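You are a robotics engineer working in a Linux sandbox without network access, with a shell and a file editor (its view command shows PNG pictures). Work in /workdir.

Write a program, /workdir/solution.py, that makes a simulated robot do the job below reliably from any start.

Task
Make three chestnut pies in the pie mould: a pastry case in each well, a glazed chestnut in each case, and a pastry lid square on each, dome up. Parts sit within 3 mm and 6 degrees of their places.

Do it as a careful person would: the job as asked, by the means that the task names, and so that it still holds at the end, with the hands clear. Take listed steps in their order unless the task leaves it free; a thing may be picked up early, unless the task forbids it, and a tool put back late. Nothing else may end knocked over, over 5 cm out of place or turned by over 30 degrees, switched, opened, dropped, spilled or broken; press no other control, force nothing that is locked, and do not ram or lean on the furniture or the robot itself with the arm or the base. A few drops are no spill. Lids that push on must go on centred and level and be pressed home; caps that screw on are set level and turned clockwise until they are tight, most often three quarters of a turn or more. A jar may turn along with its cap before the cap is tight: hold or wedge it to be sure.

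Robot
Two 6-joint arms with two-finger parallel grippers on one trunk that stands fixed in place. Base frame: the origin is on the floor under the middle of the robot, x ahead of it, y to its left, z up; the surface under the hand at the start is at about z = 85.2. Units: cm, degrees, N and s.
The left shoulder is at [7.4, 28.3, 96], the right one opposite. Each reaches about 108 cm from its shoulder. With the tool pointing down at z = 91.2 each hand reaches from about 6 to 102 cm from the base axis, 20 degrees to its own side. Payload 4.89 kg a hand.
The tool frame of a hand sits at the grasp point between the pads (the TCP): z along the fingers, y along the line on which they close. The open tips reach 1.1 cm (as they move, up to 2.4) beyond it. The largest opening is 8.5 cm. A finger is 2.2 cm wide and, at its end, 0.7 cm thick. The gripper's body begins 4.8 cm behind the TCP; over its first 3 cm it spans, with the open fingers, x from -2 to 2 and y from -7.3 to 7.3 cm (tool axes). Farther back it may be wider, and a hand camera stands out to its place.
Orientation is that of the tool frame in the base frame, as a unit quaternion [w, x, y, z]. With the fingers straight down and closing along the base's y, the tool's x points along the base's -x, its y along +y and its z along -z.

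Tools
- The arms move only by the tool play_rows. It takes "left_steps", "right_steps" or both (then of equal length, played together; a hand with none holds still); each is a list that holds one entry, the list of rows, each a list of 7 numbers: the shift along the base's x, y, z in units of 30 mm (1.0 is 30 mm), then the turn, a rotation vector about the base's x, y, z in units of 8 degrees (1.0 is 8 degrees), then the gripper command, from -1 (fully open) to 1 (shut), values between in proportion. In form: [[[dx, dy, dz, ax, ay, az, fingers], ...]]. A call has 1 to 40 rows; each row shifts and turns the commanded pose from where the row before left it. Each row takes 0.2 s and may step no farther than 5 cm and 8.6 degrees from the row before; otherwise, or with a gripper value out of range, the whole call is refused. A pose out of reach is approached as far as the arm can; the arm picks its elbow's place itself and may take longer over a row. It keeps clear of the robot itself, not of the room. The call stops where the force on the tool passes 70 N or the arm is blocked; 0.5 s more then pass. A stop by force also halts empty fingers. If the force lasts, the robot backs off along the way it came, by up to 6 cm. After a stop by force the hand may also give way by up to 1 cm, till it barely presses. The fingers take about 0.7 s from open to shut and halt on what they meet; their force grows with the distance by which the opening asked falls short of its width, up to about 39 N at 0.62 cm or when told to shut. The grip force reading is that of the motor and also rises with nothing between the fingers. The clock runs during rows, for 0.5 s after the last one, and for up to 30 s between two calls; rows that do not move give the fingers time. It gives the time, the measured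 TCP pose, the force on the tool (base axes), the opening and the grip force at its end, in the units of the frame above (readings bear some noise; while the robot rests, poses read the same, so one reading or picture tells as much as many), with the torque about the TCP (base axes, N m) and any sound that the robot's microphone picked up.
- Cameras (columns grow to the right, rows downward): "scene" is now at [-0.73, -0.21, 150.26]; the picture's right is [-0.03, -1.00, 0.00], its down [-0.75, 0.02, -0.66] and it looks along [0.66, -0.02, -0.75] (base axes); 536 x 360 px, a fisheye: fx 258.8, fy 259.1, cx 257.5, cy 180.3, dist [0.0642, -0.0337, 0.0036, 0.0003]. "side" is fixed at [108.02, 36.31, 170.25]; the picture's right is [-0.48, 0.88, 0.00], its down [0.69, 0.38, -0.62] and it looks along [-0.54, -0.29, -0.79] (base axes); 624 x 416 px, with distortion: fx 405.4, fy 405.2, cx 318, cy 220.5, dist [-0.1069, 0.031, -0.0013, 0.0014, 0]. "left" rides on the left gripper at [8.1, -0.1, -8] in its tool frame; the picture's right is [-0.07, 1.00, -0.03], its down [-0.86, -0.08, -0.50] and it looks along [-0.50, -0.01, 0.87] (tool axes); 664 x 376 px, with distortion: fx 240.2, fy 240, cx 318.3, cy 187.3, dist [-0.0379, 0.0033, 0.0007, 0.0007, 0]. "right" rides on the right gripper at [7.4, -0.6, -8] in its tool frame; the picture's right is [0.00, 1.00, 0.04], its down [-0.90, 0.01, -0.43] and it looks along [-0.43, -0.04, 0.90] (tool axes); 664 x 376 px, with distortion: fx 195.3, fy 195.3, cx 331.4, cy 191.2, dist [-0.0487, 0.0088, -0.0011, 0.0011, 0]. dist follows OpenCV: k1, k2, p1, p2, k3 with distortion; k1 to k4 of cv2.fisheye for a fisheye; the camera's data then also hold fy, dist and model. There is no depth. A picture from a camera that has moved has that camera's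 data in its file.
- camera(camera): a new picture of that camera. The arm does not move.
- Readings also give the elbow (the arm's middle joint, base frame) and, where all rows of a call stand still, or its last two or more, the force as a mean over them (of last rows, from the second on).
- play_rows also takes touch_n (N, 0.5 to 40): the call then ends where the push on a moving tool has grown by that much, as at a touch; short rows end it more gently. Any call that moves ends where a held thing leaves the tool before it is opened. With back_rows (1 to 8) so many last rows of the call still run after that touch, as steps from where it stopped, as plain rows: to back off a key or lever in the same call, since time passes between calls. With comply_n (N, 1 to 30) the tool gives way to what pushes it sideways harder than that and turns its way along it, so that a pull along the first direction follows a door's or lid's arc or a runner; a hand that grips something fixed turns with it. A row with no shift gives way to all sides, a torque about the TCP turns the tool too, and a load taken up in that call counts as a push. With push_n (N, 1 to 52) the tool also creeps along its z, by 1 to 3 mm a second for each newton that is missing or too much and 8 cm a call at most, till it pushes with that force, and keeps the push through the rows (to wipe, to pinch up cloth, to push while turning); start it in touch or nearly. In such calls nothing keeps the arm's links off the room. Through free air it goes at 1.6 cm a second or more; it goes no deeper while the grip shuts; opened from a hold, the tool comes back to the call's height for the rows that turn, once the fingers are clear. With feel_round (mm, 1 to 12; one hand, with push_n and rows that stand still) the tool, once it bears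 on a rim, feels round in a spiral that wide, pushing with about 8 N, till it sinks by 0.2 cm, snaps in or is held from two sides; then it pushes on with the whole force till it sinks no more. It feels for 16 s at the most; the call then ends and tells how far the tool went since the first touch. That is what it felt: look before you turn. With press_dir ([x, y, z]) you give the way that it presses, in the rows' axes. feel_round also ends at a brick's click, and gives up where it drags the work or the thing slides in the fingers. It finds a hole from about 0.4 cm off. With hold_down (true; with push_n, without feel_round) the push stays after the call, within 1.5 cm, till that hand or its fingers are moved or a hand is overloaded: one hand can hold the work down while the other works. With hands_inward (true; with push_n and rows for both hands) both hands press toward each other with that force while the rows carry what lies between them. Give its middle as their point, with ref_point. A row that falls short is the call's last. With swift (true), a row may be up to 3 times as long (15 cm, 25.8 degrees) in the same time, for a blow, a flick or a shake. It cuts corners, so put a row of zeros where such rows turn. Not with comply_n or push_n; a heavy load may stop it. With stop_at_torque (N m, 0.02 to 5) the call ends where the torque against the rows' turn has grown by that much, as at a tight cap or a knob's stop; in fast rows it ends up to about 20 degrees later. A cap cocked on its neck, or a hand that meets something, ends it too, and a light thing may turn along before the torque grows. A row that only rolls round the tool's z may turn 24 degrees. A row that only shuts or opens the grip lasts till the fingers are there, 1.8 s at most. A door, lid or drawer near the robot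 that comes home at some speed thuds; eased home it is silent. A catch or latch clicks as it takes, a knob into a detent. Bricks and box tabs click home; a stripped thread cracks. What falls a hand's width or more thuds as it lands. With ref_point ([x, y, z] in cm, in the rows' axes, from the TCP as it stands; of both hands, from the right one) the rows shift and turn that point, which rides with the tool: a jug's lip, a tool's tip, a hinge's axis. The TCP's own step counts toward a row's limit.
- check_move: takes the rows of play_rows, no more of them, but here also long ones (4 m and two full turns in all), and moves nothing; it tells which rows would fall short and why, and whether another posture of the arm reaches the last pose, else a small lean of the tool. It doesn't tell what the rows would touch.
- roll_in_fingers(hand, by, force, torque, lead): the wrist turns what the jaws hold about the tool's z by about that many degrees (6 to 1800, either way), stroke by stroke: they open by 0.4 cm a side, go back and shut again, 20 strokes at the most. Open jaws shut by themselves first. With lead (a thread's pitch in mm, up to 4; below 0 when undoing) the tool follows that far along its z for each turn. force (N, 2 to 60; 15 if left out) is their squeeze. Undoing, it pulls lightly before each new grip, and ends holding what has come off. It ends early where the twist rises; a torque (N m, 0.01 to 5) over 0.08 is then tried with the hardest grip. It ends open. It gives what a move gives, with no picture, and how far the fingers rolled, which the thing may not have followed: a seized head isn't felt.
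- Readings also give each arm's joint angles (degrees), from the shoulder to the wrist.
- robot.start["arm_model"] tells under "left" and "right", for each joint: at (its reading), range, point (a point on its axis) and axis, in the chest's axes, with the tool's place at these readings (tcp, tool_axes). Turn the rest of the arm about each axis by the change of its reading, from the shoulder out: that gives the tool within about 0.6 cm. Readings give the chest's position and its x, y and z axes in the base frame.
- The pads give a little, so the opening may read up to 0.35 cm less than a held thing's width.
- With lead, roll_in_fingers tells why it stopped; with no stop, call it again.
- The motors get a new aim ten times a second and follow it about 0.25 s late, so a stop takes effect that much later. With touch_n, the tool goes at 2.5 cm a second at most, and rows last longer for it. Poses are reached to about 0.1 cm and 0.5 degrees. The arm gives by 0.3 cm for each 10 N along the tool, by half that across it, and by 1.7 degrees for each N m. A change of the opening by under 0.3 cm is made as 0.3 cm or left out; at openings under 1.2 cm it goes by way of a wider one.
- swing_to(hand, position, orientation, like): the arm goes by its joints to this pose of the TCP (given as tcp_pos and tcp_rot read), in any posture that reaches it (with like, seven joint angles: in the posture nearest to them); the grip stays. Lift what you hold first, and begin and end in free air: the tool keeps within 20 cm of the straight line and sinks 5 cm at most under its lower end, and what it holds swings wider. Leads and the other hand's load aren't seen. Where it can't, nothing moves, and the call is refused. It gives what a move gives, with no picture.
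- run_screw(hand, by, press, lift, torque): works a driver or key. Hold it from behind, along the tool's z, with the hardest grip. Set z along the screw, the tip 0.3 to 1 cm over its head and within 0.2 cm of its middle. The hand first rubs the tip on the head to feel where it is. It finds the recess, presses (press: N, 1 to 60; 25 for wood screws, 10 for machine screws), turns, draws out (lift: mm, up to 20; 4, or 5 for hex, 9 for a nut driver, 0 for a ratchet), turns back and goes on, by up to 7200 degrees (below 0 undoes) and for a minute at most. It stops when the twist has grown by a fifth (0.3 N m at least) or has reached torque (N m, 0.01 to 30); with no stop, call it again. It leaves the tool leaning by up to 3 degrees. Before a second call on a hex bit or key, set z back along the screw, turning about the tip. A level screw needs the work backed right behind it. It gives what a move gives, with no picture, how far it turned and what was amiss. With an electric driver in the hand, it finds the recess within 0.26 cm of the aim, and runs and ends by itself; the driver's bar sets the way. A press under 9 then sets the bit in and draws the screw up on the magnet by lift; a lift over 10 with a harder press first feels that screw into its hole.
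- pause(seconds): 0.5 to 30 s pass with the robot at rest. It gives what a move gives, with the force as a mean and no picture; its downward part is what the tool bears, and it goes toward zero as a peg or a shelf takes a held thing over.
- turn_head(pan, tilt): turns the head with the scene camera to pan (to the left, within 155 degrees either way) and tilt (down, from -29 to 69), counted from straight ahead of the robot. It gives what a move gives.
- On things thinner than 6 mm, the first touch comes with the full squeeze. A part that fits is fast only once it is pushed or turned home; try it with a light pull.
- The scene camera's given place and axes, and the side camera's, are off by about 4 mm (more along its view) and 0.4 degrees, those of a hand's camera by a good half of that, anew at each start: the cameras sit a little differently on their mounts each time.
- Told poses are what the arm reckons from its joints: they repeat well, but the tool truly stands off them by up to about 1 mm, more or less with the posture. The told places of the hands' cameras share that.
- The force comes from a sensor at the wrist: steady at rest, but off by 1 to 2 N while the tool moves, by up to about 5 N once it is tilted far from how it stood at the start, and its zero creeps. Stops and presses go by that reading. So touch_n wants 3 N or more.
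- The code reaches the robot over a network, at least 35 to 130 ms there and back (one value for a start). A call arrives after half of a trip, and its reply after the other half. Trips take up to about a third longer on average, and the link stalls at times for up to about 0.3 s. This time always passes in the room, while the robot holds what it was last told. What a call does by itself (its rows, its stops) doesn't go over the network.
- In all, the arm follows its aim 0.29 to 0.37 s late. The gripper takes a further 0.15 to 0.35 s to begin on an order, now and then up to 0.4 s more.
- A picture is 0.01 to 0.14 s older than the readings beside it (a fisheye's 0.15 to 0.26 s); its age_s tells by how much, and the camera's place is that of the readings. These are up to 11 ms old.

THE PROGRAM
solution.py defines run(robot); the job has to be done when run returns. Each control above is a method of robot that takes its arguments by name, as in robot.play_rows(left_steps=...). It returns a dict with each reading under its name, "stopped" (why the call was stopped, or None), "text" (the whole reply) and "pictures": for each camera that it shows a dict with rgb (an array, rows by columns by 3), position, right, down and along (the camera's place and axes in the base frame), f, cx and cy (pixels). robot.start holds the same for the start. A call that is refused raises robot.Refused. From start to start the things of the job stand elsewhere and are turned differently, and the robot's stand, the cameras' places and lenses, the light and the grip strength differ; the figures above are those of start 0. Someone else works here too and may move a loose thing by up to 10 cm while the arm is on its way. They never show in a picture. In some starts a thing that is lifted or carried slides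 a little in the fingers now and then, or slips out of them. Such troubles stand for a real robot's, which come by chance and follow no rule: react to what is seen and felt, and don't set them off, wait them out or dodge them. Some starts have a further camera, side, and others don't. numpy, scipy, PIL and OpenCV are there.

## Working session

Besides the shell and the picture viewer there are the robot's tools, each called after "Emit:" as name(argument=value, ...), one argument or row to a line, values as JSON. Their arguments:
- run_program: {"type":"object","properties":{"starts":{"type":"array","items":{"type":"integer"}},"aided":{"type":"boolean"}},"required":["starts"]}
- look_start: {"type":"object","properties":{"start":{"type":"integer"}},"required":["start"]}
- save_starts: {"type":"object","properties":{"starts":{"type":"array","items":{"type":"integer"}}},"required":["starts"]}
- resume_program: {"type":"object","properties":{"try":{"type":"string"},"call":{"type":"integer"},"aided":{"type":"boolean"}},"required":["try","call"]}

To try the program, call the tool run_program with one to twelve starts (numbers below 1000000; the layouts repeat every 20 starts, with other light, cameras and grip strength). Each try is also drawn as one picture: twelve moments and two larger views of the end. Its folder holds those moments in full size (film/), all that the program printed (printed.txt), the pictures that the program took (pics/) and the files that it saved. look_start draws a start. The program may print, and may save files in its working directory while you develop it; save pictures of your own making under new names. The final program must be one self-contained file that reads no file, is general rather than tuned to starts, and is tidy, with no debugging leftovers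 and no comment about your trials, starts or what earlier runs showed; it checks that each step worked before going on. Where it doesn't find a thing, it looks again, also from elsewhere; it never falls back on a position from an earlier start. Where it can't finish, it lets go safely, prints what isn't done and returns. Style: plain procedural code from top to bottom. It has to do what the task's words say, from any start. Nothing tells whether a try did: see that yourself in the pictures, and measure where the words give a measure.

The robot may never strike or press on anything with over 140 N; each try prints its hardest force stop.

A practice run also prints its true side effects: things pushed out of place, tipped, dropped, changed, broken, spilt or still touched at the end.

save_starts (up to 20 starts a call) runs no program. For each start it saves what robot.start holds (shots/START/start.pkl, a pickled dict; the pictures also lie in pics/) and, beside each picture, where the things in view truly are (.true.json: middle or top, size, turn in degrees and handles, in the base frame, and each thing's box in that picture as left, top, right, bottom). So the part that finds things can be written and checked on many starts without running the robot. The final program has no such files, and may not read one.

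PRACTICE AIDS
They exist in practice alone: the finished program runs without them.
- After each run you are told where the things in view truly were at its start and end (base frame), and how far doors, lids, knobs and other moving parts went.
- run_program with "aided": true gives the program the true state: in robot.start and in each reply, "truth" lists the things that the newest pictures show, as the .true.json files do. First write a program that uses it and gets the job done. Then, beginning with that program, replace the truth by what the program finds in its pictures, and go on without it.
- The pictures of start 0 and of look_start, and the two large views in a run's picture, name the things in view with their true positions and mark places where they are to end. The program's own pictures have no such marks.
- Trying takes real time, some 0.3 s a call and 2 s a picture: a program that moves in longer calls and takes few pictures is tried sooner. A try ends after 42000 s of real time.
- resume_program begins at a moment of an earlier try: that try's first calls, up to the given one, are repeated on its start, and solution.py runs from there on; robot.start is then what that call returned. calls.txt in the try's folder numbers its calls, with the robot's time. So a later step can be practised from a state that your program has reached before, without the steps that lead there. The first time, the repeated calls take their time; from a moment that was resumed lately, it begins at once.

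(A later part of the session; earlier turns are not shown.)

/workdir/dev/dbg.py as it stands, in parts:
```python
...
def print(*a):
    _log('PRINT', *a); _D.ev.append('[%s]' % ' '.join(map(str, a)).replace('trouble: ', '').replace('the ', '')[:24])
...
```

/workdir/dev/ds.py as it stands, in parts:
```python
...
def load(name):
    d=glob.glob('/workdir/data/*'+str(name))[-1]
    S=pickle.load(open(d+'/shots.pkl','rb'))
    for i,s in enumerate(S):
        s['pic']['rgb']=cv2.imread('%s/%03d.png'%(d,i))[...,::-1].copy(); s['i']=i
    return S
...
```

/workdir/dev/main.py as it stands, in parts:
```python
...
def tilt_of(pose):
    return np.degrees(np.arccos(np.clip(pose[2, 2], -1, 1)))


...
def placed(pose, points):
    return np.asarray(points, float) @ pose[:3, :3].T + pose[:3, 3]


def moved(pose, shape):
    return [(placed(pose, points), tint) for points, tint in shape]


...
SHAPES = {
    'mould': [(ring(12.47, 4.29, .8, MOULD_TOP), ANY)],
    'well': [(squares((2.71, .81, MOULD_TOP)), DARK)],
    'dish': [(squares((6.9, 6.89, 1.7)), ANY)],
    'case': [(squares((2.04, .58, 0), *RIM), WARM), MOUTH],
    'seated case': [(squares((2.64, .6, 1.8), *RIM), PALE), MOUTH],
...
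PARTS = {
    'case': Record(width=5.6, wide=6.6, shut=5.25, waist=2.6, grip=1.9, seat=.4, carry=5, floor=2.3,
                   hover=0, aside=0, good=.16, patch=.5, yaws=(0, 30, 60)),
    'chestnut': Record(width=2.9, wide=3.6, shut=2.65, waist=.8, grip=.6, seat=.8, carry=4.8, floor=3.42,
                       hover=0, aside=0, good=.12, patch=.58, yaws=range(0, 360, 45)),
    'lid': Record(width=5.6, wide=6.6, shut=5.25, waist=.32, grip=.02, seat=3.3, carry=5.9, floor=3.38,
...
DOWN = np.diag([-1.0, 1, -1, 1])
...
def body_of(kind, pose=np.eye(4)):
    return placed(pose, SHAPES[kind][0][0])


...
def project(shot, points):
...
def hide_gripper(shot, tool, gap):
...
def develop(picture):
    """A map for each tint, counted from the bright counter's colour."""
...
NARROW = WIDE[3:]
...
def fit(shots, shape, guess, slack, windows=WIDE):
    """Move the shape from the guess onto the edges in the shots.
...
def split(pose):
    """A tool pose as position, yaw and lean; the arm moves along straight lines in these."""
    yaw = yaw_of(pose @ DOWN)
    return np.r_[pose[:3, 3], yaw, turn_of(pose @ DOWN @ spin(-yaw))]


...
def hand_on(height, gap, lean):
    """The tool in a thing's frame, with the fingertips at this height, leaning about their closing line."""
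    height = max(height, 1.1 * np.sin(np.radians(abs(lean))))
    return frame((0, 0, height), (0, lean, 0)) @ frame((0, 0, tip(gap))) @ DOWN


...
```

```bash
cd /workdir && cat > dev/t64.py <<'EOF'
import sys,re,glob,numpy as np
np.set_printoptions(precision=2,suppress=True,linewidth=200)
rows=[]
for f in sorted(g for p in sys.argv[1:] for g in glob.glob('runs/%s*/log.txt'%p)):
    L=open(f).read().split('\n')
    for i,l in enumerate(L):
        if 'PLACE  lid' not in l: continue
        j=i+1
        while j<len(L) and 'place  ->' not in L[j]: j+=1
        if j>=len(L) or 'True' not in L[j]: continue
        blk=L[i:j]; k=j
        while 'inspect (' not in L[k]: k+=1
        ih=[b for b in blk if 'in_hand' in b][-1]; g=[b for b in blk if ' grip 6' in b][-1]
        tr=[b for b in blk if 'track' in b][-1]; tr2=[b for b in L[j:k] if 'track' in b][-1]
        num=lambda s:list(map(float,re.findall(r'-?\d+\.?\d*',s)))
        tp=num(g[g.index('<'):g.index('>')]); err=num(g[g.index('err'):]); m1=num(tr[tr.index('<'):tr.index('>')]); m2=num(tr2[tr2.index('<'):tr2.index('>')])
        if 'TRUE [' not in L[k] or ') <' not in L[k]: continue
        T=num(L[k][L[k].index('TRUE'):]); S=num(L[k][L[k].index('<'):L[k].index('>')])
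        R=lambda a:np.array([[np.cos(np.radians(a)),-np.sin(np.radians(a))],[np.sin(np.radians(a)),np.cos(np.radians(a))]])
        toT=R(-tp[3]); r=np.r_[toT@R(m2[3])@T[:2],toT@R(m2[3])@S[:2],toT@err[:2],err[2],toT@(np.array(m1[:2])-m2[:2]),num(ih[ih.index('<'):ih.index('>')])]
        rows.append(r); print(f[5:17],'lean%2d'%tp[4],'true',r[:2],'seen',r[2:4],'err',r[4:7],'dm',r[7:9],'ih',r[9:])
rows=np.array(rows); print(len(rows)); print(rows.mean(0)); print(rows.std(0))
EOF
python dev/t64.py 068; ls runs/*/log.txt | cut -c6-8 | uniq | tr '\n' ' '
```

```text
068_start520 lean 0 true [ 0.14 -0.05] seen [ 0.11 -0.06] err [-0.02 -0.01  0.06] dm [-0.01  0.02] ih [-0.12  0.04  0.    0.3   0.6 ]
068_start520 lean 0 true [ 0.08 -0.06] seen [ 0.01 -0.01] err [-0.09  0.01  0.07] dm [-0.01  0.03] ih [-0.19  0.06 -0.05  0.2   0.2 ]
068_start520 lean 0 true [ 0.1  -0.12] seen [ 0.07 -0.07] err [ 0.01 -0.02 -0.  ] dm [-0.05  0.02] ih [-0.13  0.06 -0.03  0.3   0.4 ]
068_start521 lean 0 true [0.07 0.07] seen [0.05 0.03] err [-0.04 -0.01  0.04] dm [-0.01 -0.01] ih [-0.13 -0.02  0.03  0.2   0.2 ]
068_start521 lean 0 true [-0.    0.13] seen [0.05 0.08] err [-0.04  0.   -0.  ] dm [0.02 0.06] ih [-0.09 -0.01  0.03  0.3   0.2 ]
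068_start521 lean 0 true [-0.08  0.06] seen [-0.03  0.02] err [-0.06 -0.03  0.02] dm [0.03 0.06] ih [-0.05  0.   -0.01  0.3   0.5 ]
068_start521 lean 0 true [0.08 0.08] seen [0.06 0.04] err [-0.05 -0.   -0.02] dm [ 0.03 -0.02] ih [-0.06 -0.03 -0.01  0.2   0.6 ]
068_start522 lean 0 true [0. 0.] seen [-0.05  0.04] err [-0.02  0.05 -0.01] dm [ 0.01 -0.07] ih [-0.07 -0.01 -0.03 -0.4   0.3 ]
068_start522 lean 0 true [ 0.12 -0.01] seen [ 0.13 -0.01] err [ 0.06 -0.02  0.03] dm [ 0.04 -0.06] ih [-0.08 -0.03 -0.04 -0.3   0.7 ]
068_start522 lean 0 true [ 0.12 -0.01] seen [0.13 0.05] err [0.01 0.04 0.04] dm [ 0.02 -0.02] ih [-0.09  0.03 -0.03 -0.2   0.4 ]
068_start522 lean 0 true [ 0.03 -0.05] seen [0.04 0.02] err [-0.01  0.02  0.06] dm [ 0.04 -0.01] ih [-0.07  0.04 -0.04 -0.2   0.3 ]
068_start522 lean 0 true [0.19 0.03] seen [0.1  0.05] err [ 0.04 -0.04  0.04] dm [ 0.05 -0.03] ih [-0.02 -0.03 -0.02 -0.2   0.4 ]
068_start522 lean 0 true [0.12 0.22] seen [0.08 0.25] err [0.   0.   0.02] dm [ 0.01 -0.03] ih [-0.1  -0.01 -0.04 -0.2   0.4 ]
068_start523 lean 0 true [0.14 0.01] seen [0.16 0.04] err [ 0.04 -0.01  0.04] dm [0.03 0.  ] ih [-0.07 -0.04 -0.39 -0.2   0.1 ]
068_start523 lean 0 true [0.14 0.07] seen [0.17 0.14] err [0.01 0.03 0.01] dm [0.03 0.05] ih [-0.09 -0.05  0.02 -0.3   0.5 ]
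068_start523 lean 0 true [0.14 0.07] seen [0.17 0.13] err [0.02 0.04 0.01] dm [0.08 0.07] ih [-0.05 -0.03 -0.07 -0.3   0.5 ]
068_start523 lean 0 true [ 0.2 -0. ] seen [0.21 0.02] err [ 0.04 -0.05  0.04] dm [-0.02  0.09] ih [-0.09  0.   -0.03 -0.2   0.7 ]
068_start523 lean 0 true [0.13 0.07] seen [0.12 0.11] err [0.03 0.02 0.01] dm [0.06 0.07] ih [-0.02 -0.05 -0.02 -0.1   0.6 ]
068_start523 lean 0 true [0.07 0.01] seen [0.09 0.04] err [ 0.02 -0.05 -0.07] dm [-0.    0.03] ih [-0.11 -0.05 -0.06 -0.3   0.5 ]
068_start524 lean 0 true [0.28 0.01] seen [0.19 0.03] err [-0.   -0.03 -0.03] dm [ 0.03 -0.01] ih [-0.07 -0.01 -0.01  0.1   0.1 ]
068_start524 lean 0 true [0.28 0.01] seen [0.22 0.08] err [0.02 0.03 0.08] dm [-0.01  0.02] ih [-0.12 -0.01 -0.04 -0.1   0.2 ]
068_start524 lean 0 true [0.22 0.09] seen [0.16 0.08] err [0.04 0.03 0.04] dm [0.04 0.03] ih [-0.    0.   -0.03 -0.1   0.3 ]
068_start524 lean 0 true [0.14 0.02] seen [0.14 0.05] err [-0.03  0.01  0.01] dm [-0.01  0.02] ih [-0.17 -0.01  0.05 -0.2   0.1 ]
068_start524 lean 0 true [0.22 0.05] seen [0.16 0.06] err [0.02 0.04 0.07] dm [0.05 0.03] ih [-0.12 -0.02  0.04  0.1   0.2 ]
068_start524 lean 0 true [ 0.07 -0.11] seen [ 0.04 -0.01] err [ 0.01 -0.02 -0.01] dm [ 0.05 -0.03] ih [-0.08 -0.02  0.04 -0.1   0.4 ]
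068_start525 lean 0 true [0. 0.] seen [-0.02  0.04] err [ 0.01 -0.01  0.02] dm [-0.03  0.01] ih [-0.05 -0.05 -0.05  0.1   0.3 ]
068_start525 lean 0 true [ 0.07 -0.06] seen [0.01 0.04] err [-0.03  0.04 -0.03] dm [-0.01 -0.01] ih [-0.01 -0.01 -0.09  0.1   0.6 ]
068_start525 lean 0 true [ 0.06 -0.02] seen [-0.02  0.08] err [0.03 0.01 0.04] dm [-0.02  0.06] ih [ 0.04 -0.02 -0.03  0.2   0.6 ]
068_start526 lean 0 true [0.16 0.12] seen [0.11 0.09] err [ 0.01  0.01 -0.  ] dm [0.   0.04] ih [-0.1   0.02 -0.01  0.4   0.2 ]
068_start526 lean 0 true [0.1  0.02] seen [0.09 0.01] err [ 0.05 -0.    0.05] dm [0.01 0.05] ih [-0.03  0.01 -0.1   0.4   0.5 ]
068_start526 lean 0 true [0.11 0.13] seen [0.15 0.02] err [0.01 0.   0.03] dm [-0.01  0.07] ih [-0.06  0.03  0.02  0.4   0.6 ]
068_start527 lean 0 true [0. 0.] seen [-0.    0.01] err [ 0.01 -0.    0.03] dm [-0.01  0.03] ih [-0.01 -0.   -0.01  0.4   0.3 ]
068_start527 lean 0 true [0.18 0.03] seen [0.17 0.03] err [-0.   -0.04  0.03] dm [0.03 0.04] ih [-0.03 -0.   -0.07  0.1   0.8 ]
068_start527 lean 2 true [0.19 0.13] seen [0.19 0.16] err [ 0.03  0.03 -0.  ] dm [0.08 0.09] ih [ 0.01 -0.   -0.01  0.1   2.2 ]
068_start527 lean 2 true [0.18 0.03] seen [0.21 0.1 ] err [ 0.04 -0.01 -0.02] dm [0.08 0.06] ih [-0.08 -0.    0.    0.2   2.5 ]
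068_start527 lean 1 true [0.08 0.04] seen [0.14 0.06] err [-0.03 -0.02  0.02] dm [0.06 0.1 ] ih [0.   0.02 0.   0.   1.9 ]
068_start527 lean 1 true [0.13 0.04] seen [0.07 0.11] err [-0.01  0.06  0.06] dm [0.01 0.02] ih [-0.    0.01 -0.03 -0.2   1.2 ]
068_start533 lean 0 true [0.14 0.02] seen [0.22 0.03] err [ 0.04 -0.02  0.06] dm [0.04 0.01] ih [-0.13  0.01  0.01  0.2   0.5 ]
068_start533 lean 0 true [0.06 0.08] seen [0.1  0.07] err [-0.05  0.06 -0.02] dm [0.03 0.  ] ih [-0.06  0.03 -0.03  0.2   0.4 ]
068_start533 lean 0 true [0.14 0.1 ] seen [0.23 0.14] err [0.01 0.01 0.03] dm [0.09 0.12] ih [-0.06  0.03 -0.02  0.1   0.5 ]
068_start533 lean 0 true [0.21 0.17] seen [0.26 0.16] err [-0.01  0.03 -0.06] dm [0.11 0.09] ih [-0.04  0.02 -0.08  0.3   0.5 ]
068_start533 lean 0 true [0.29 0.11] seen [0.31 0.12] err [-0.05  0.03  0.02] dm [0.11 0.12] ih [-0.07  0.02 -0.04  0.1   0.5 ]
068_start533 lean 0 true [0.23 0.03] seen [0.21 0.09] err [-0.02 -0.01  0.01] dm [0.1  0.13] ih [-0.09  0.03 -0.07  0.4   0.7 ]
068_start533 lean 0 true [ 0.18 -0.12] seen [ 0.2  -0.07] err [-0.01 -0.07  0.05] dm [ 0.02 -0.03] ih [-0.09 -0.   -0.01  0.2   0.5 ]
068_start536 lean 1 true [0.17 0.11] seen [0.09 0.09] err [0.05 0.02 0.04] dm [-0.03 -0.03] ih [-0.06 -0.02 -0.04 -0.2   0.9 ]
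068_start536 lean 0 true [0.26 0.04] seen [0.19 0.05] err [ 0.05  0.02 -0.01] dm [0.01 0.02] ih [-0.05 -0.   -0.01 -0.1   0.3 ]
068_start536 lean 0 true [0.12 0.07] seen [0.13 0.07] err [-0.02  0.03  0.06] dm [0.02 0.04] ih [-0.13 -0.01 -0.04  0.1   0.6 ]
068_start536 lean 0 true [0.13 0.09] seen [0.15 0.06] err [0.01 0.03 0.05] dm [0.01 0.02] ih [-0.08  0.02  0.01  0.    0.5 ]
48
[ 0.13  0.04  0.12  0.06  0.    0.    0.02  0.03  0.03 -0.07 -0.   -0.03  0.04  0.56]
[0.08 0.07 0.08 0.06 0.03 0.03 0.03 0.04 0.05 0.05 0.03 0.06 0.23 0.48]
019 024 026 027 028 029 030 031 033 034 036 037 038 039 040 041 042 043 044 045 046 050 051 052 053 061 064 065 066 067 068 
```

```bash
cd /workdir && python dev/t64.py 045 046 050 051 052 053 | tail -70; diff <(sed -n '/^def in_hand/,/^# ---/p' dev/main_v10.py) <(sed -n '/^def in_hand/,/^# ---/p' dev/main.py)
```

```text
053_start703 lean 0 true [-0.14 -0.15] seen [-0.16 -0.12] err [-0.01 -0.04 -0.02] dm [0.02 0.04] ih [ 0.03  0.01 -0.09  0.2   0.8 ]
053_start703 lean 0 true [-0.13 -0.01] seen [-0.08  0.  ] err [ 0.   -0.03 -0.05] dm [-0.    0.01] ih [ 0.04 -0.02 -0.1   0.    0.7 ]
053_start703 lean 0 true [0.06 0.08] seen [-0.01  0.02] err [ 0.04  0.02 -0.05] dm [0.03 0.  ] ih [ 0.   -0.02 -0.08  0.1   0.3 ]
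053_start707 lean 0 true [0.14 0.01] seen [0.06 0.  ] err [ 0.01 -0.02  0.06] dm [0.   0.02] ih [-0.05  0.05 -0.14  0.    0.4 ]
053_start707 lean 0 true [ 0.1  -0.01] seen [-0.03  0.01] err [-0.01  0.02  0.04] dm [-0.01  0.04] ih [-0.06  0.03 -0.05 -0.1   0.3 ]
053_start707 lean 0 true [0.17 0.07] seen [0.1  0.07] err [ 0.09 -0.02 -0.02] dm [ 0.02 -0.03] ih [ 0.07  0.01 -0.08 -0.    0.2 ]
053_start713 lean 0 true [0.05 0.  ] seen [0.02 0.03] err [ 0.03 -0.04  0.03] dm [0. 0.] ih [ 0.06 -0.01  0.03  0.1   0.5 ]
053_start713 lean 0 true [0. 0.] seen [-0.01  0.04] err [ 0.    0.   -0.07] dm [0.01 0.  ] ih [ 0.05 -0.01 -0.09 -0.2   0.3 ]
053_start713 lean 0 true [0.09 0.02] seen [0.02 0.06] err [ 0.06 -0.02 -0.03] dm [-0.   -0.02] ih [ 0.02 -0.03 -0.32 -0.1   0.7 ]
9
[ 0.04  0.   -0.01  0.01  0.02 -0.01 -0.01  0.01  0.01  0.02  0.   -0.1   0.    0.47]
[0.1  0.06 0.07 0.05 0.03 0.02 0.04 0.01 0.02 0.04 0.02 0.09 0.12 0.21]
7c7,8
<     fits = [fit([shot], shape, guess @ frame((x, 0, z)), slack, NARROW) for x in (0, -.5, .5) for z in (0, -.4)]
---
>     fits = [fit([shot], shape, guess @ frame((x, 0, z)), slack, NARROW)
>             for x, z in product((0, -.5, .5), (0, -.4, -.8))]
21c22,23
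<         move(job, raised(seat(job, way.well, kind), part.carry - part.seat) @ spin(yaw) @ way.hold, pace=3)
---
>         target = seat(job, way.well, kind) @ spin(yaw)
>         move(job, target @ frame((-part.aside, 0, part.carry - part.seat)) @ way.hold, pace=3)
```

```bash
cd /workdir && cat > dev/t65.py <<'EOF'
import sys,time; sys.path.insert(0,'dev')
import glob,pickle,cv2,numpy as np
import main
from main import *
np.set_printoptions(precision=2,suppress=True,linewidth=200)
rows=[];ims=[]
for d in sorted(g for p in sys.argv[1:] for g in glob.glob('data/%s*'%p)):
    S=pickle.load(open(d+'/shots.pkl','rb'))
    for i,s in enumerate(S):
        if s['tag']!='place' or min(map(len,s['wells']))<2 or not s['truth']: continue
        s['pic']['rgb']=cv2.imread('%s/%03d.png'%(d,i))[...,::-1].copy()
        shot=develop(s['pic']); shot.eye=shot.eye@s['mount']; hide_gripper(shot,s['tool'],s['gap'])
        T=min([t for t in s['truth'] if t['name'].endswith('lid')],key=lambda t:norm(t['centre']-s['tool'][:3,3]))
        M=[t for t in s['truth'] if t['name']=='pie mould'][0]
        hold=hand_on(.02,5.25,0); guess=s['tool']@inv(hold)
        shape=moved(np.diag([1,(s['gap']+.1)/5.6,1,1]),SHAPES['lid'])
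        f=fit([shot],shape,guess,(.4,.1,.25,2,6,2),NARROW)
        f2=fit([shot],shape,guess,(.4,.1,0,0,0,2),NARROW)
        f3=fit([shot],shape[1:],guess,(.4,.1,0,0,0,2),NARROW)
        f4=fit([shot],shape[:1],guess,(.4,.1,0,0,0,2),NARROW)
        c=lambda f:placed(inv(guess)@f.pose,(0,0,.89))
        dm=inv(guess)[:3,:3]@(np.array(M['centre'])-placed(s['mould'],(0,0,1.1)))
        r=np.r_[placed(inv(guess),T['centre']),dm,c(f),c(f2)[:2],c(f3)[:2],c(f4)[:2]]; rows.append(r); print(d[5:],i,r)
        if len(rows)%8==1:
            im=cv2.resize(s['pic']['rgb'][...,::-1],None,fx=3,fy=3,interpolation=cv2.INTER_CUBIC)
            for b,_ in moved(f.pose,shape): cv2.polylines(im,[cv2.convexHull(((project(shot,b)+.5)*3-.5).round().astype(np.int32))],True,(0,255,0),1)
            u=(project(shot,placed(f.pose,(0,0,.9)))*3).astype(int); ims.append(cv2.getRectSubPix(im,(600,500),(float(u[0]),float(u[1]))))
rows=np.array(rows); print(rows.mean(0)); print(rows.std(0))
cv2.imwrite('v/inh.png',np.vstack([np.hstack(ims[:3]),np.hstack(ims[3:6])]))
EOF
python dev/t65.py 068 | tail -22
```

```text
068_start526 70 [ 0.05  0.07  0.79 -0.07  0.04  0.11 -0.08  0.02  0.85 -0.11  0.02 -0.09  0.01 -0.12  0.04]
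068_start526 74 [ 0.02  0.02  0.83 -0.08  0.06  0.11 -0.07  0.    0.84 -0.1  -0.   -0.09 -0.   -0.11  0.01]
068_start526 78 [ 0.05  0.1   0.9  -0.01  0.04  0.11 -0.04  0.02  0.89 -0.04  0.02 -0.02  0.01 -0.06  0.04]
068_start527 57 [ 0.15  0.02  0.8   0.    0.06  0.04  0.01 -0.01  0.86 -0.01 -0.01  0.01 -0.01 -0.03 -0.01]
068_start527 61 [ 0.1   0.06  0.84  0.04  0.06  0.04 -0.05 -0.01  0.85 -0.08 -0.01 -0.08 -0.02 -0.09  0.01]
068_start527 69 [ 0.07 -0.04  0.77  0.08  0.04  0.04 -0.02 -0.02  0.88 -0.04 -0.03 -0.03 -0.03 -0.05 -0.01]
068_start527 77 [ 0.04  0.03  0.85  0.1   0.05  0.04 -0.1  -0.01  0.87 -0.14 -0.02 -0.13 -0.02 -0.14 -0.01]
068_start527 85 [ 0.1   0.03  0.82  0.08  0.05  0.04 -0.03  0.02  0.89 -0.04  0.02 -0.03  0.01 -0.04  0.02]
068_start527 91 [ 0.06  0.06  0.82  0.02  0.04  0.04 -0.02  0.01  0.86 -0.06  0.   -0.05  0.   -0.07  0.  ]
068_start533 49 [-0.01 -0.02  0.83  0.04  0.05  0.05 -0.12  0.    0.88 -0.12 -0.   -0.1  -0.01 -0.14  0.  ]
068_start533 57 [ 0.06  0.05  0.79  0.03  0.01  0.05 -0.06  0.02  0.86 -0.08  0.01 -0.06  0.01 -0.1   0.02]
068_start533 63 [ 0.    0.04  0.86  0.05  0.02  0.05 -0.09  0.03  0.9  -0.08  0.02 -0.05  0.02 -0.1   0.05]
068_start533 71 [ 0.06  0.01  0.8   0.06  0.03  0.05 -0.04  0.01  0.81 -0.1   0.   -0.09  0.   -0.11  0.01]
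068_start533 79 [ 0.03  0.03  0.74  0.04  0.02  0.05 -0.07  0.02  0.85 -0.1   0.01 -0.08  0.01 -0.11  0.04]
068_start533 87 [ 0.04  0.06  0.81  0.04  0.    0.05 -0.11  0.02  0.85 -0.14  0.01 -0.12  0.01 -0.15  0.02]
068_start533 103 [ 0.05  0.    0.75  0.03  0.06  0.05 -0.09 -0.01  0.88 -0.1  -0.02 -0.07 -0.02 -0.12  0.  ]
068_start536 50 [-0.   -0.05  0.78 -0.03 -0.05  0.07 -0.1  -0.03  0.89 -0.1  -0.03 -0.09 -0.03 -0.11 -0.02]
068_start536 54 [ 0.08  0.04  0.86 -0.02 -0.07  0.07 -0.05 -0.01  0.88 -0.06 -0.01 -0.04 -0.01 -0.08  0.01]
068_start536 62 [ 0.    0.02  0.77 -0.04 -0.05  0.07 -0.12 -0.01  0.83 -0.16 -0.02 -0.15 -0.02 -0.16  0.  ]
068_start536 68 [ 0.04 -0.05  0.77 -0.02 -0.03  0.07 -0.08  0.02  0.89 -0.08  0.02 -0.07  0.01 -0.09  0.03]
[ 0.02  0.01  0.82 -0.    0.03  0.04 -0.08 -0.01  0.87 -0.1  -0.01 -0.08 -0.01 -0.11  0.01]
[0.06 0.04 0.08 0.05 0.04 0.03 0.04 0.03 0.06 0.05 0.03 0.06 0.02 0.05 0.03]
```

View /workdir/v/inh.png

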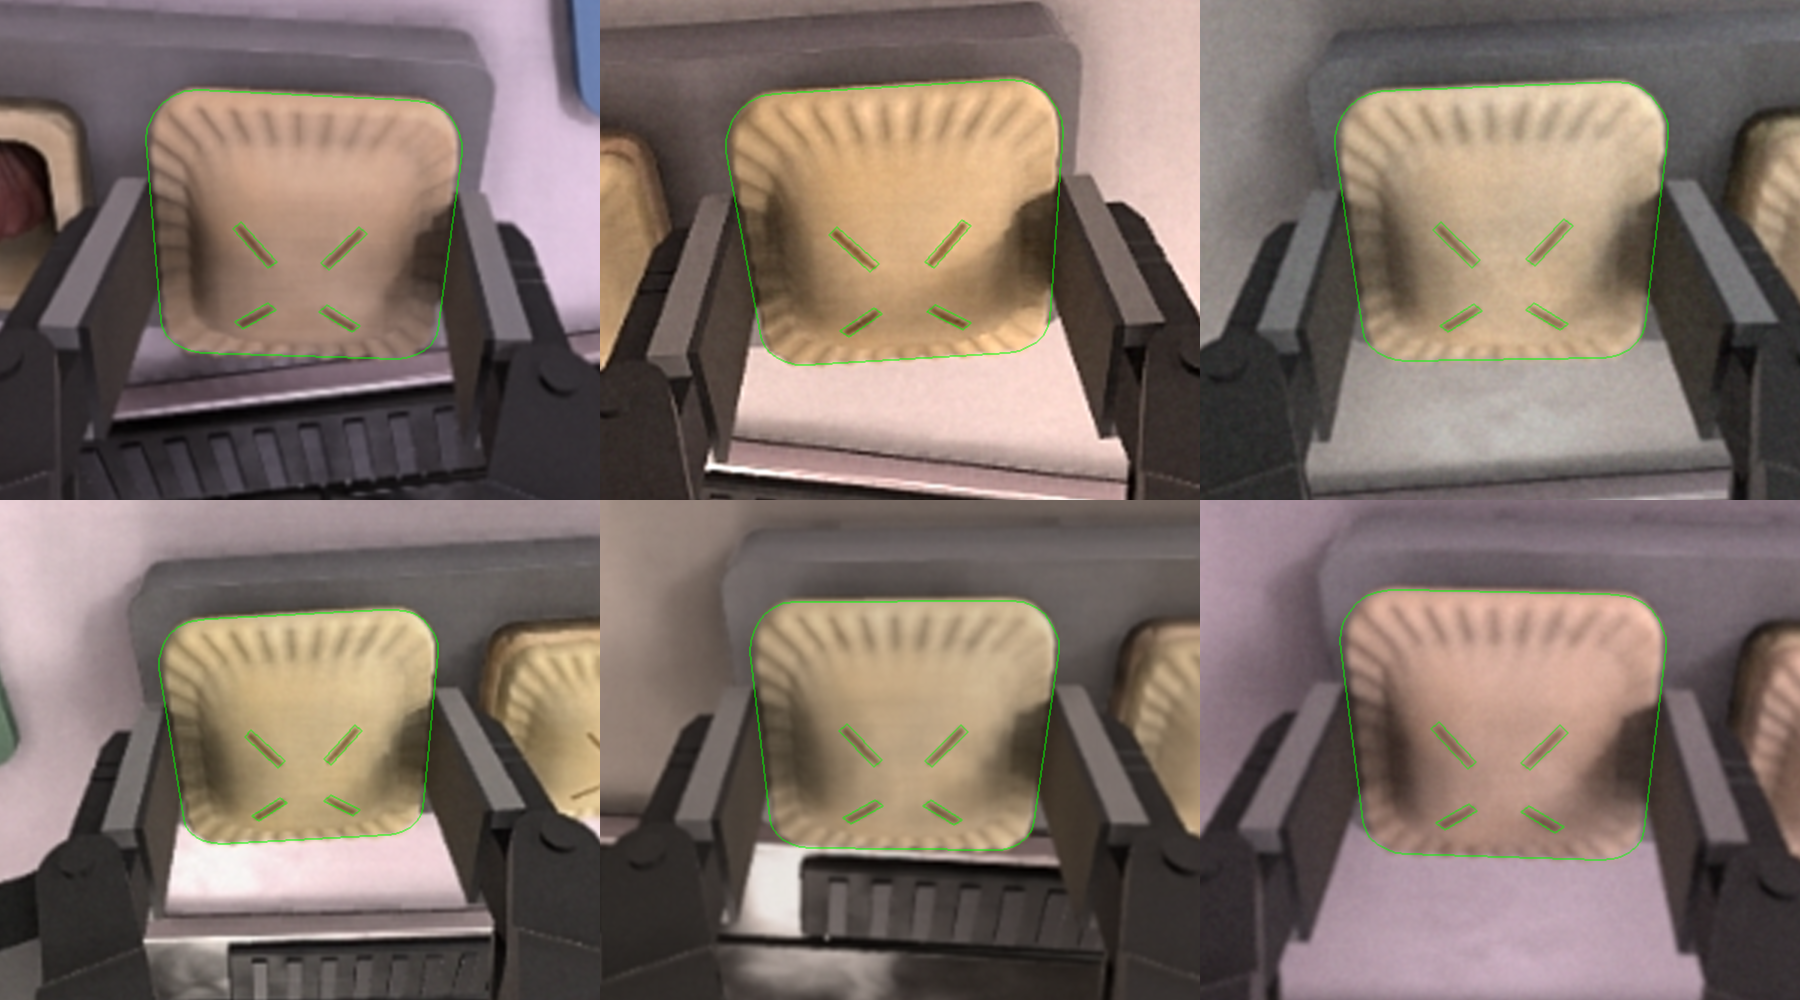

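```bash
cd /workdir && cat > dev/t66.py <<'EOF'
import sys,time; sys.path.insert(0,'dev')
import glob,pickle,cv2,numpy as np
import main
from main import *
np.set_printoptions(precision=3,suppress=True,linewidth=200)
kind=sys.argv[1]; part=PARTS[kind]; D=[]
for d in sorted(g for p in sys.argv[2:] for g in glob.glob('data/%s*'%p)):
    S=pickle.load(open(d+'/shots.pkl','rb'))
    for i,s in enumerate(S):
        if s['tag']!='place' or min(map(len,s['wells']))!=list(PARTS).index(kind) or not s['truth'] or tilt_of(s['tool']@DOWN)>2: continue
        s['pic']['rgb']=cv2.imread('%s/%03d.png'%(d,i))[...,::-1].copy()
        shot=develop(s['pic']); shot.eye=shot.eye@s['mount']; hide_gripper(shot,s['tool'],s['gap'])
        T=min([t for t in s['truth'] if t['name'].endswith(kind)],key=lambda t:norm(t['centre']-s['tool'][:3,3]))
        M=[t for t in s['truth'] if t['name']=='pie mould'][0]
        if T['tilt']>2: continue
        guess=s['tool']@inv(hand_on(part.grip,part.shut,0))
        D.append((shot,guess,s['gap'],np.array(T['centre'])-(np.array(M['centre'])-placed(s['mould'],(0,0,1.1)))))
print(len(D)); h=body_of(kind)[:,2].max()/2
for sx,dy,sz in product((1,1.01,1.02,1.03),(0,.1,.2),(1,1.03)):
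    R=[]
    for shot,guess,gap,true in D:
        f=fit([shot],moved(np.diag([sx,(gap+dy)/5.6,sz,1]),SHAPES[kind]),guess,(.4,.1,.25,2,6,2),NARROW)
        R.append(np.r_[guess[:3,:3].T@(placed(f.pose,(0,0,h))-true),tilt_of(f.pose),f.outer,f.inner])
    print(sx,dy,sz,np.mean(R,0),np.std(R,0)[:3])
EOF
python dev/t66.py lid 068; python dev/t66.py case 068
```

```text
48
1 0 1 [-0.143  0.014  0.144  0.461  0.916  0.943] [0.053 0.047 0.045]
1 0 1.03 [-0.12   0.015  0.081  0.636  0.923  0.944] [0.052 0.048 0.046]
1 0.1 1 [-0.101  0.013  0.092  0.562  0.86   0.932] [0.051 0.048 0.045]
1 0.1 1.03 [-0.079  0.014  0.028  0.854  0.893  0.937] [0.051 0.048 0.045]
1 0.2 1 [-0.084  0.007  0.072  0.668  0.79   0.93 ] [0.053 0.049 0.048]
1 0.2 1.03 [-0.052  0.009 -0.004  1.042  0.822  0.937] [0.05  0.049 0.047]
1.01 0 1 [-0.102  0.015  0.099  0.547  0.923  0.945] [0.053 0.048 0.044]
1.01 0 1.03 [-0.081  0.016  0.037  0.496  0.929  0.944] [0.051 0.048 0.045]
1.01 0.1 1 [-0.061  0.014  0.045  0.47   0.882  0.939] [0.051 0.048 0.045]
1.01 0.1 1.03 [-0.038  0.015 -0.018  0.616  0.906  0.948] [0.051 0.049 0.045]
1.01 0.2 1 [-0.038  0.009  0.018  0.537  0.814  0.937] [0.052 0.049 0.046]
1.01 0.2 1.03 [-0.007  0.011 -0.057  0.807  0.847  0.944] [0.05  0.049 0.046]
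1.02 0 1 [-0.065  0.016  0.057  0.754  0.927  0.946] [0.053 0.048 0.044]
1.02 0 1.03 [-0.043  0.016 -0.006  0.538  0.935  0.943] [0.051 0.048 0.044]
1.02 0.1 1 [-0.023  0.014  0.002  0.568  0.902  0.952] [0.052 0.049 0.043]
1.02 0.1 1.03 [ 0.002  0.015 -0.063  0.479  0.913  0.954] [0.05  0.049 0.044]
1.02 0.2 1 [ 0.008  0.011 -0.035  0.562  0.836  0.944] [0.052 0.05  0.045]
1.02 0.2 1.03 [ 0.038  0.013 -0.108  0.58   0.874  0.949] [0.05  0.05  0.044]
1.03 0 1 [-0.028  0.015  0.016  1.011  0.933  0.955] [0.052 0.049 0.044]
1.03 0 1.03 [-0.005  0.016 -0.048  0.721  0.94   0.95 ] [0.051 0.049 0.044]
1.03 0.1 1 [ 0.018  0.014 -0.043  0.769  0.913  0.956] [0.051 0.049 0.043]
1.03 0.1 1.03 [ 0.041  0.015 -0.107  0.532  0.925  0.956] [0.05  0.05  0.043]
1.03 0.2 1 [ 0.049  0.011 -0.083  0.663  0.86   0.949] [0.053 0.051 0.043]
1.03 0.2 1.03 [ 0.081  0.013 -0.157  0.496  0.885  0.953] [0.051 0.051 0.042]
29
1 0 1 [-0.059  0.002  0.105  0.6    0.824  0.771] [0.069 0.05  0.139]
1 0 1.03 [-0.026  0.004 -0.006  0.523  0.818  0.764] [0.071 0.05  0.156]
1 0.1 1 [-0.01  -0.008  0.047  0.72   0.797  0.797] [0.078 0.052 0.154]
1 0.1 1.03 [ 0.019 -0.007 -0.063  0.887  0.816  0.794] [0.076 0.052 0.166]
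1 0.2 1 [ 0.022 -0.023  0.009  0.87   0.743  0.815] [0.084 0.054 0.179]
1 0.2 1.03 [ 0.053 -0.019 -0.105  1.037  0.773  0.814] [0.085 0.054 0.191]
1.01 0 1 [-0.027  0.005  0.064  0.702  0.828  0.768] [0.068 0.049 0.139]
1.01 0 1.03 [ 0.006  0.007 -0.051  0.585  0.82   0.763] [0.067 0.049 0.144]
1.01 0.1 1 [ 0.022 -0.005  0.004  0.635  0.81   0.789] [0.079 0.053 0.154]
1.01 0.1 1.03 [ 0.049 -0.004 -0.104  0.649  0.818  0.787] [0.074 0.052 0.167]
1.01 0.2 1 [ 0.057 -0.018 -0.036  0.724  0.764  0.814] [0.083 0.055 0.181]
1.01 0.2 1.03 [ 0.089 -0.015 -0.151  0.816  0.79   0.811] [0.085 0.054 0.191]
1.02 0 1 [0.005 0.008 0.023 0.9   0.822 0.763] [0.065 0.049 0.136]
1.02 0 1.03 [ 0.036  0.009 -0.092  0.676  0.803  0.758] [0.064 0.049 0.139]
1.02 0.1 1 [ 0.052 -0.002 -0.034  0.778  0.817  0.784] [0.075 0.052 0.148]
1.02 0.1 1.03 [ 0.082 -0.    -0.146  0.572  0.821  0.781] [0.072 0.052 0.165]
1.02 0.2 1 [ 0.09  -0.014 -0.079  0.671  0.785  0.808] [0.085 0.056 0.187]
1.02 0.2 1.03 [ 0.121 -0.012 -0.193  0.632  0.801  0.806] [0.088 0.055 0.195]
1.03 0 1 [ 0.036  0.01  -0.017  1.128  0.819  0.757] [0.063 0.049 0.132]
1.03 0 1.03 [ 0.068  0.012 -0.133  0.866  0.793  0.753] [0.062 0.049 0.137]
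1.03 0.1 1 [ 0.084  0.001 -0.076  0.975  0.822  0.78 ] [0.072 0.052 0.145]
1.03 0.1 1.03 [ 0.11   0.001 -0.183  0.683  0.816  0.777] [0.075 0.053 0.174]
1.03 0.2 1 [ 0.122 -0.011 -0.12   0.793  0.798  0.801] [0.087 0.057 0.19 ]
1.03 0.2 1.03 [ 0.154 -0.009 -0.237  0.599  0.814  0.796] [0.09  0.056 0.196]
```

```bash
cd /workdir && cat > dev/t67.py <<'EOF'
import sys,re,glob,numpy as np
np.set_printoptions(precision=3,suppress=True,linewidth=200)
num=lambda s:list(map(float,re.findall(r'-?\d+\.?\d*',s)))
P=lambda l:np.array(num(l[l.index('<'):l.index('>')]))
for kind in ('case','chestnut','lid'):
  rows=[]
  for f in sorted(g for p in sys.argv[1:] for g in glob.glob('runs/%s*/log.txt'%p)):
    L=open(f).read().split('\n'); T=[i for i,l in enumerate(L) if ' track ' in l or 'calibrated' in l]
    for i,l in enumerate(L):
        if 'PLACE  '+kind not in l: continue
        w=int(re.search(r' w(\d)',l).group(1))-1
        a=[t for t in T if t<i][-1]; b,c=[t for t in T if t>i][:2]
        if any('False' in L[t] for t in (a,b,c)) or 'in_hand' not in L[b-1]: continue
        def S(t):
            p=P(L[t]); return p[:2]+8.2*w*np.array([np.cos(np.radians(p[3])),np.sin(np.radians(p[3]))])
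        rows.append([np.linalg.norm(S(a)*(1-k)+S(b)*k-S(c)) for k in (0,.25,.5,.75,1)])
  rows=np.array(rows); print(kind,len(rows),np.sqrt((rows**2).mean(0)),rows.max(0))
EOF
python dev/t67.py 068; python dev/t67.py 04 05
```

```text
case 29 [0.05  0.042 0.036 0.034 0.036] [0.113 0.092 0.072 0.06  0.077]
chestnut 30 [0.043 0.038 0.036 0.038 0.044] [0.1   0.081 0.07  0.074 0.079]
lid 48 [0.034 0.036 0.046 0.06  0.075] [0.071 0.075 0.105 0.138 0.17 ]
case 88 [0.047 0.039 0.034 0.033 0.036] [0.114 0.105 0.099 0.107 0.115]
chestnut 90 [0.04  0.033 0.031 0.035 0.043] [0.11  0.088 0.068 0.073 0.108]
lid 91 [0.046 0.039 0.035 0.037 0.043] [0.108 0.084 0.08  0.089 0.099]
```

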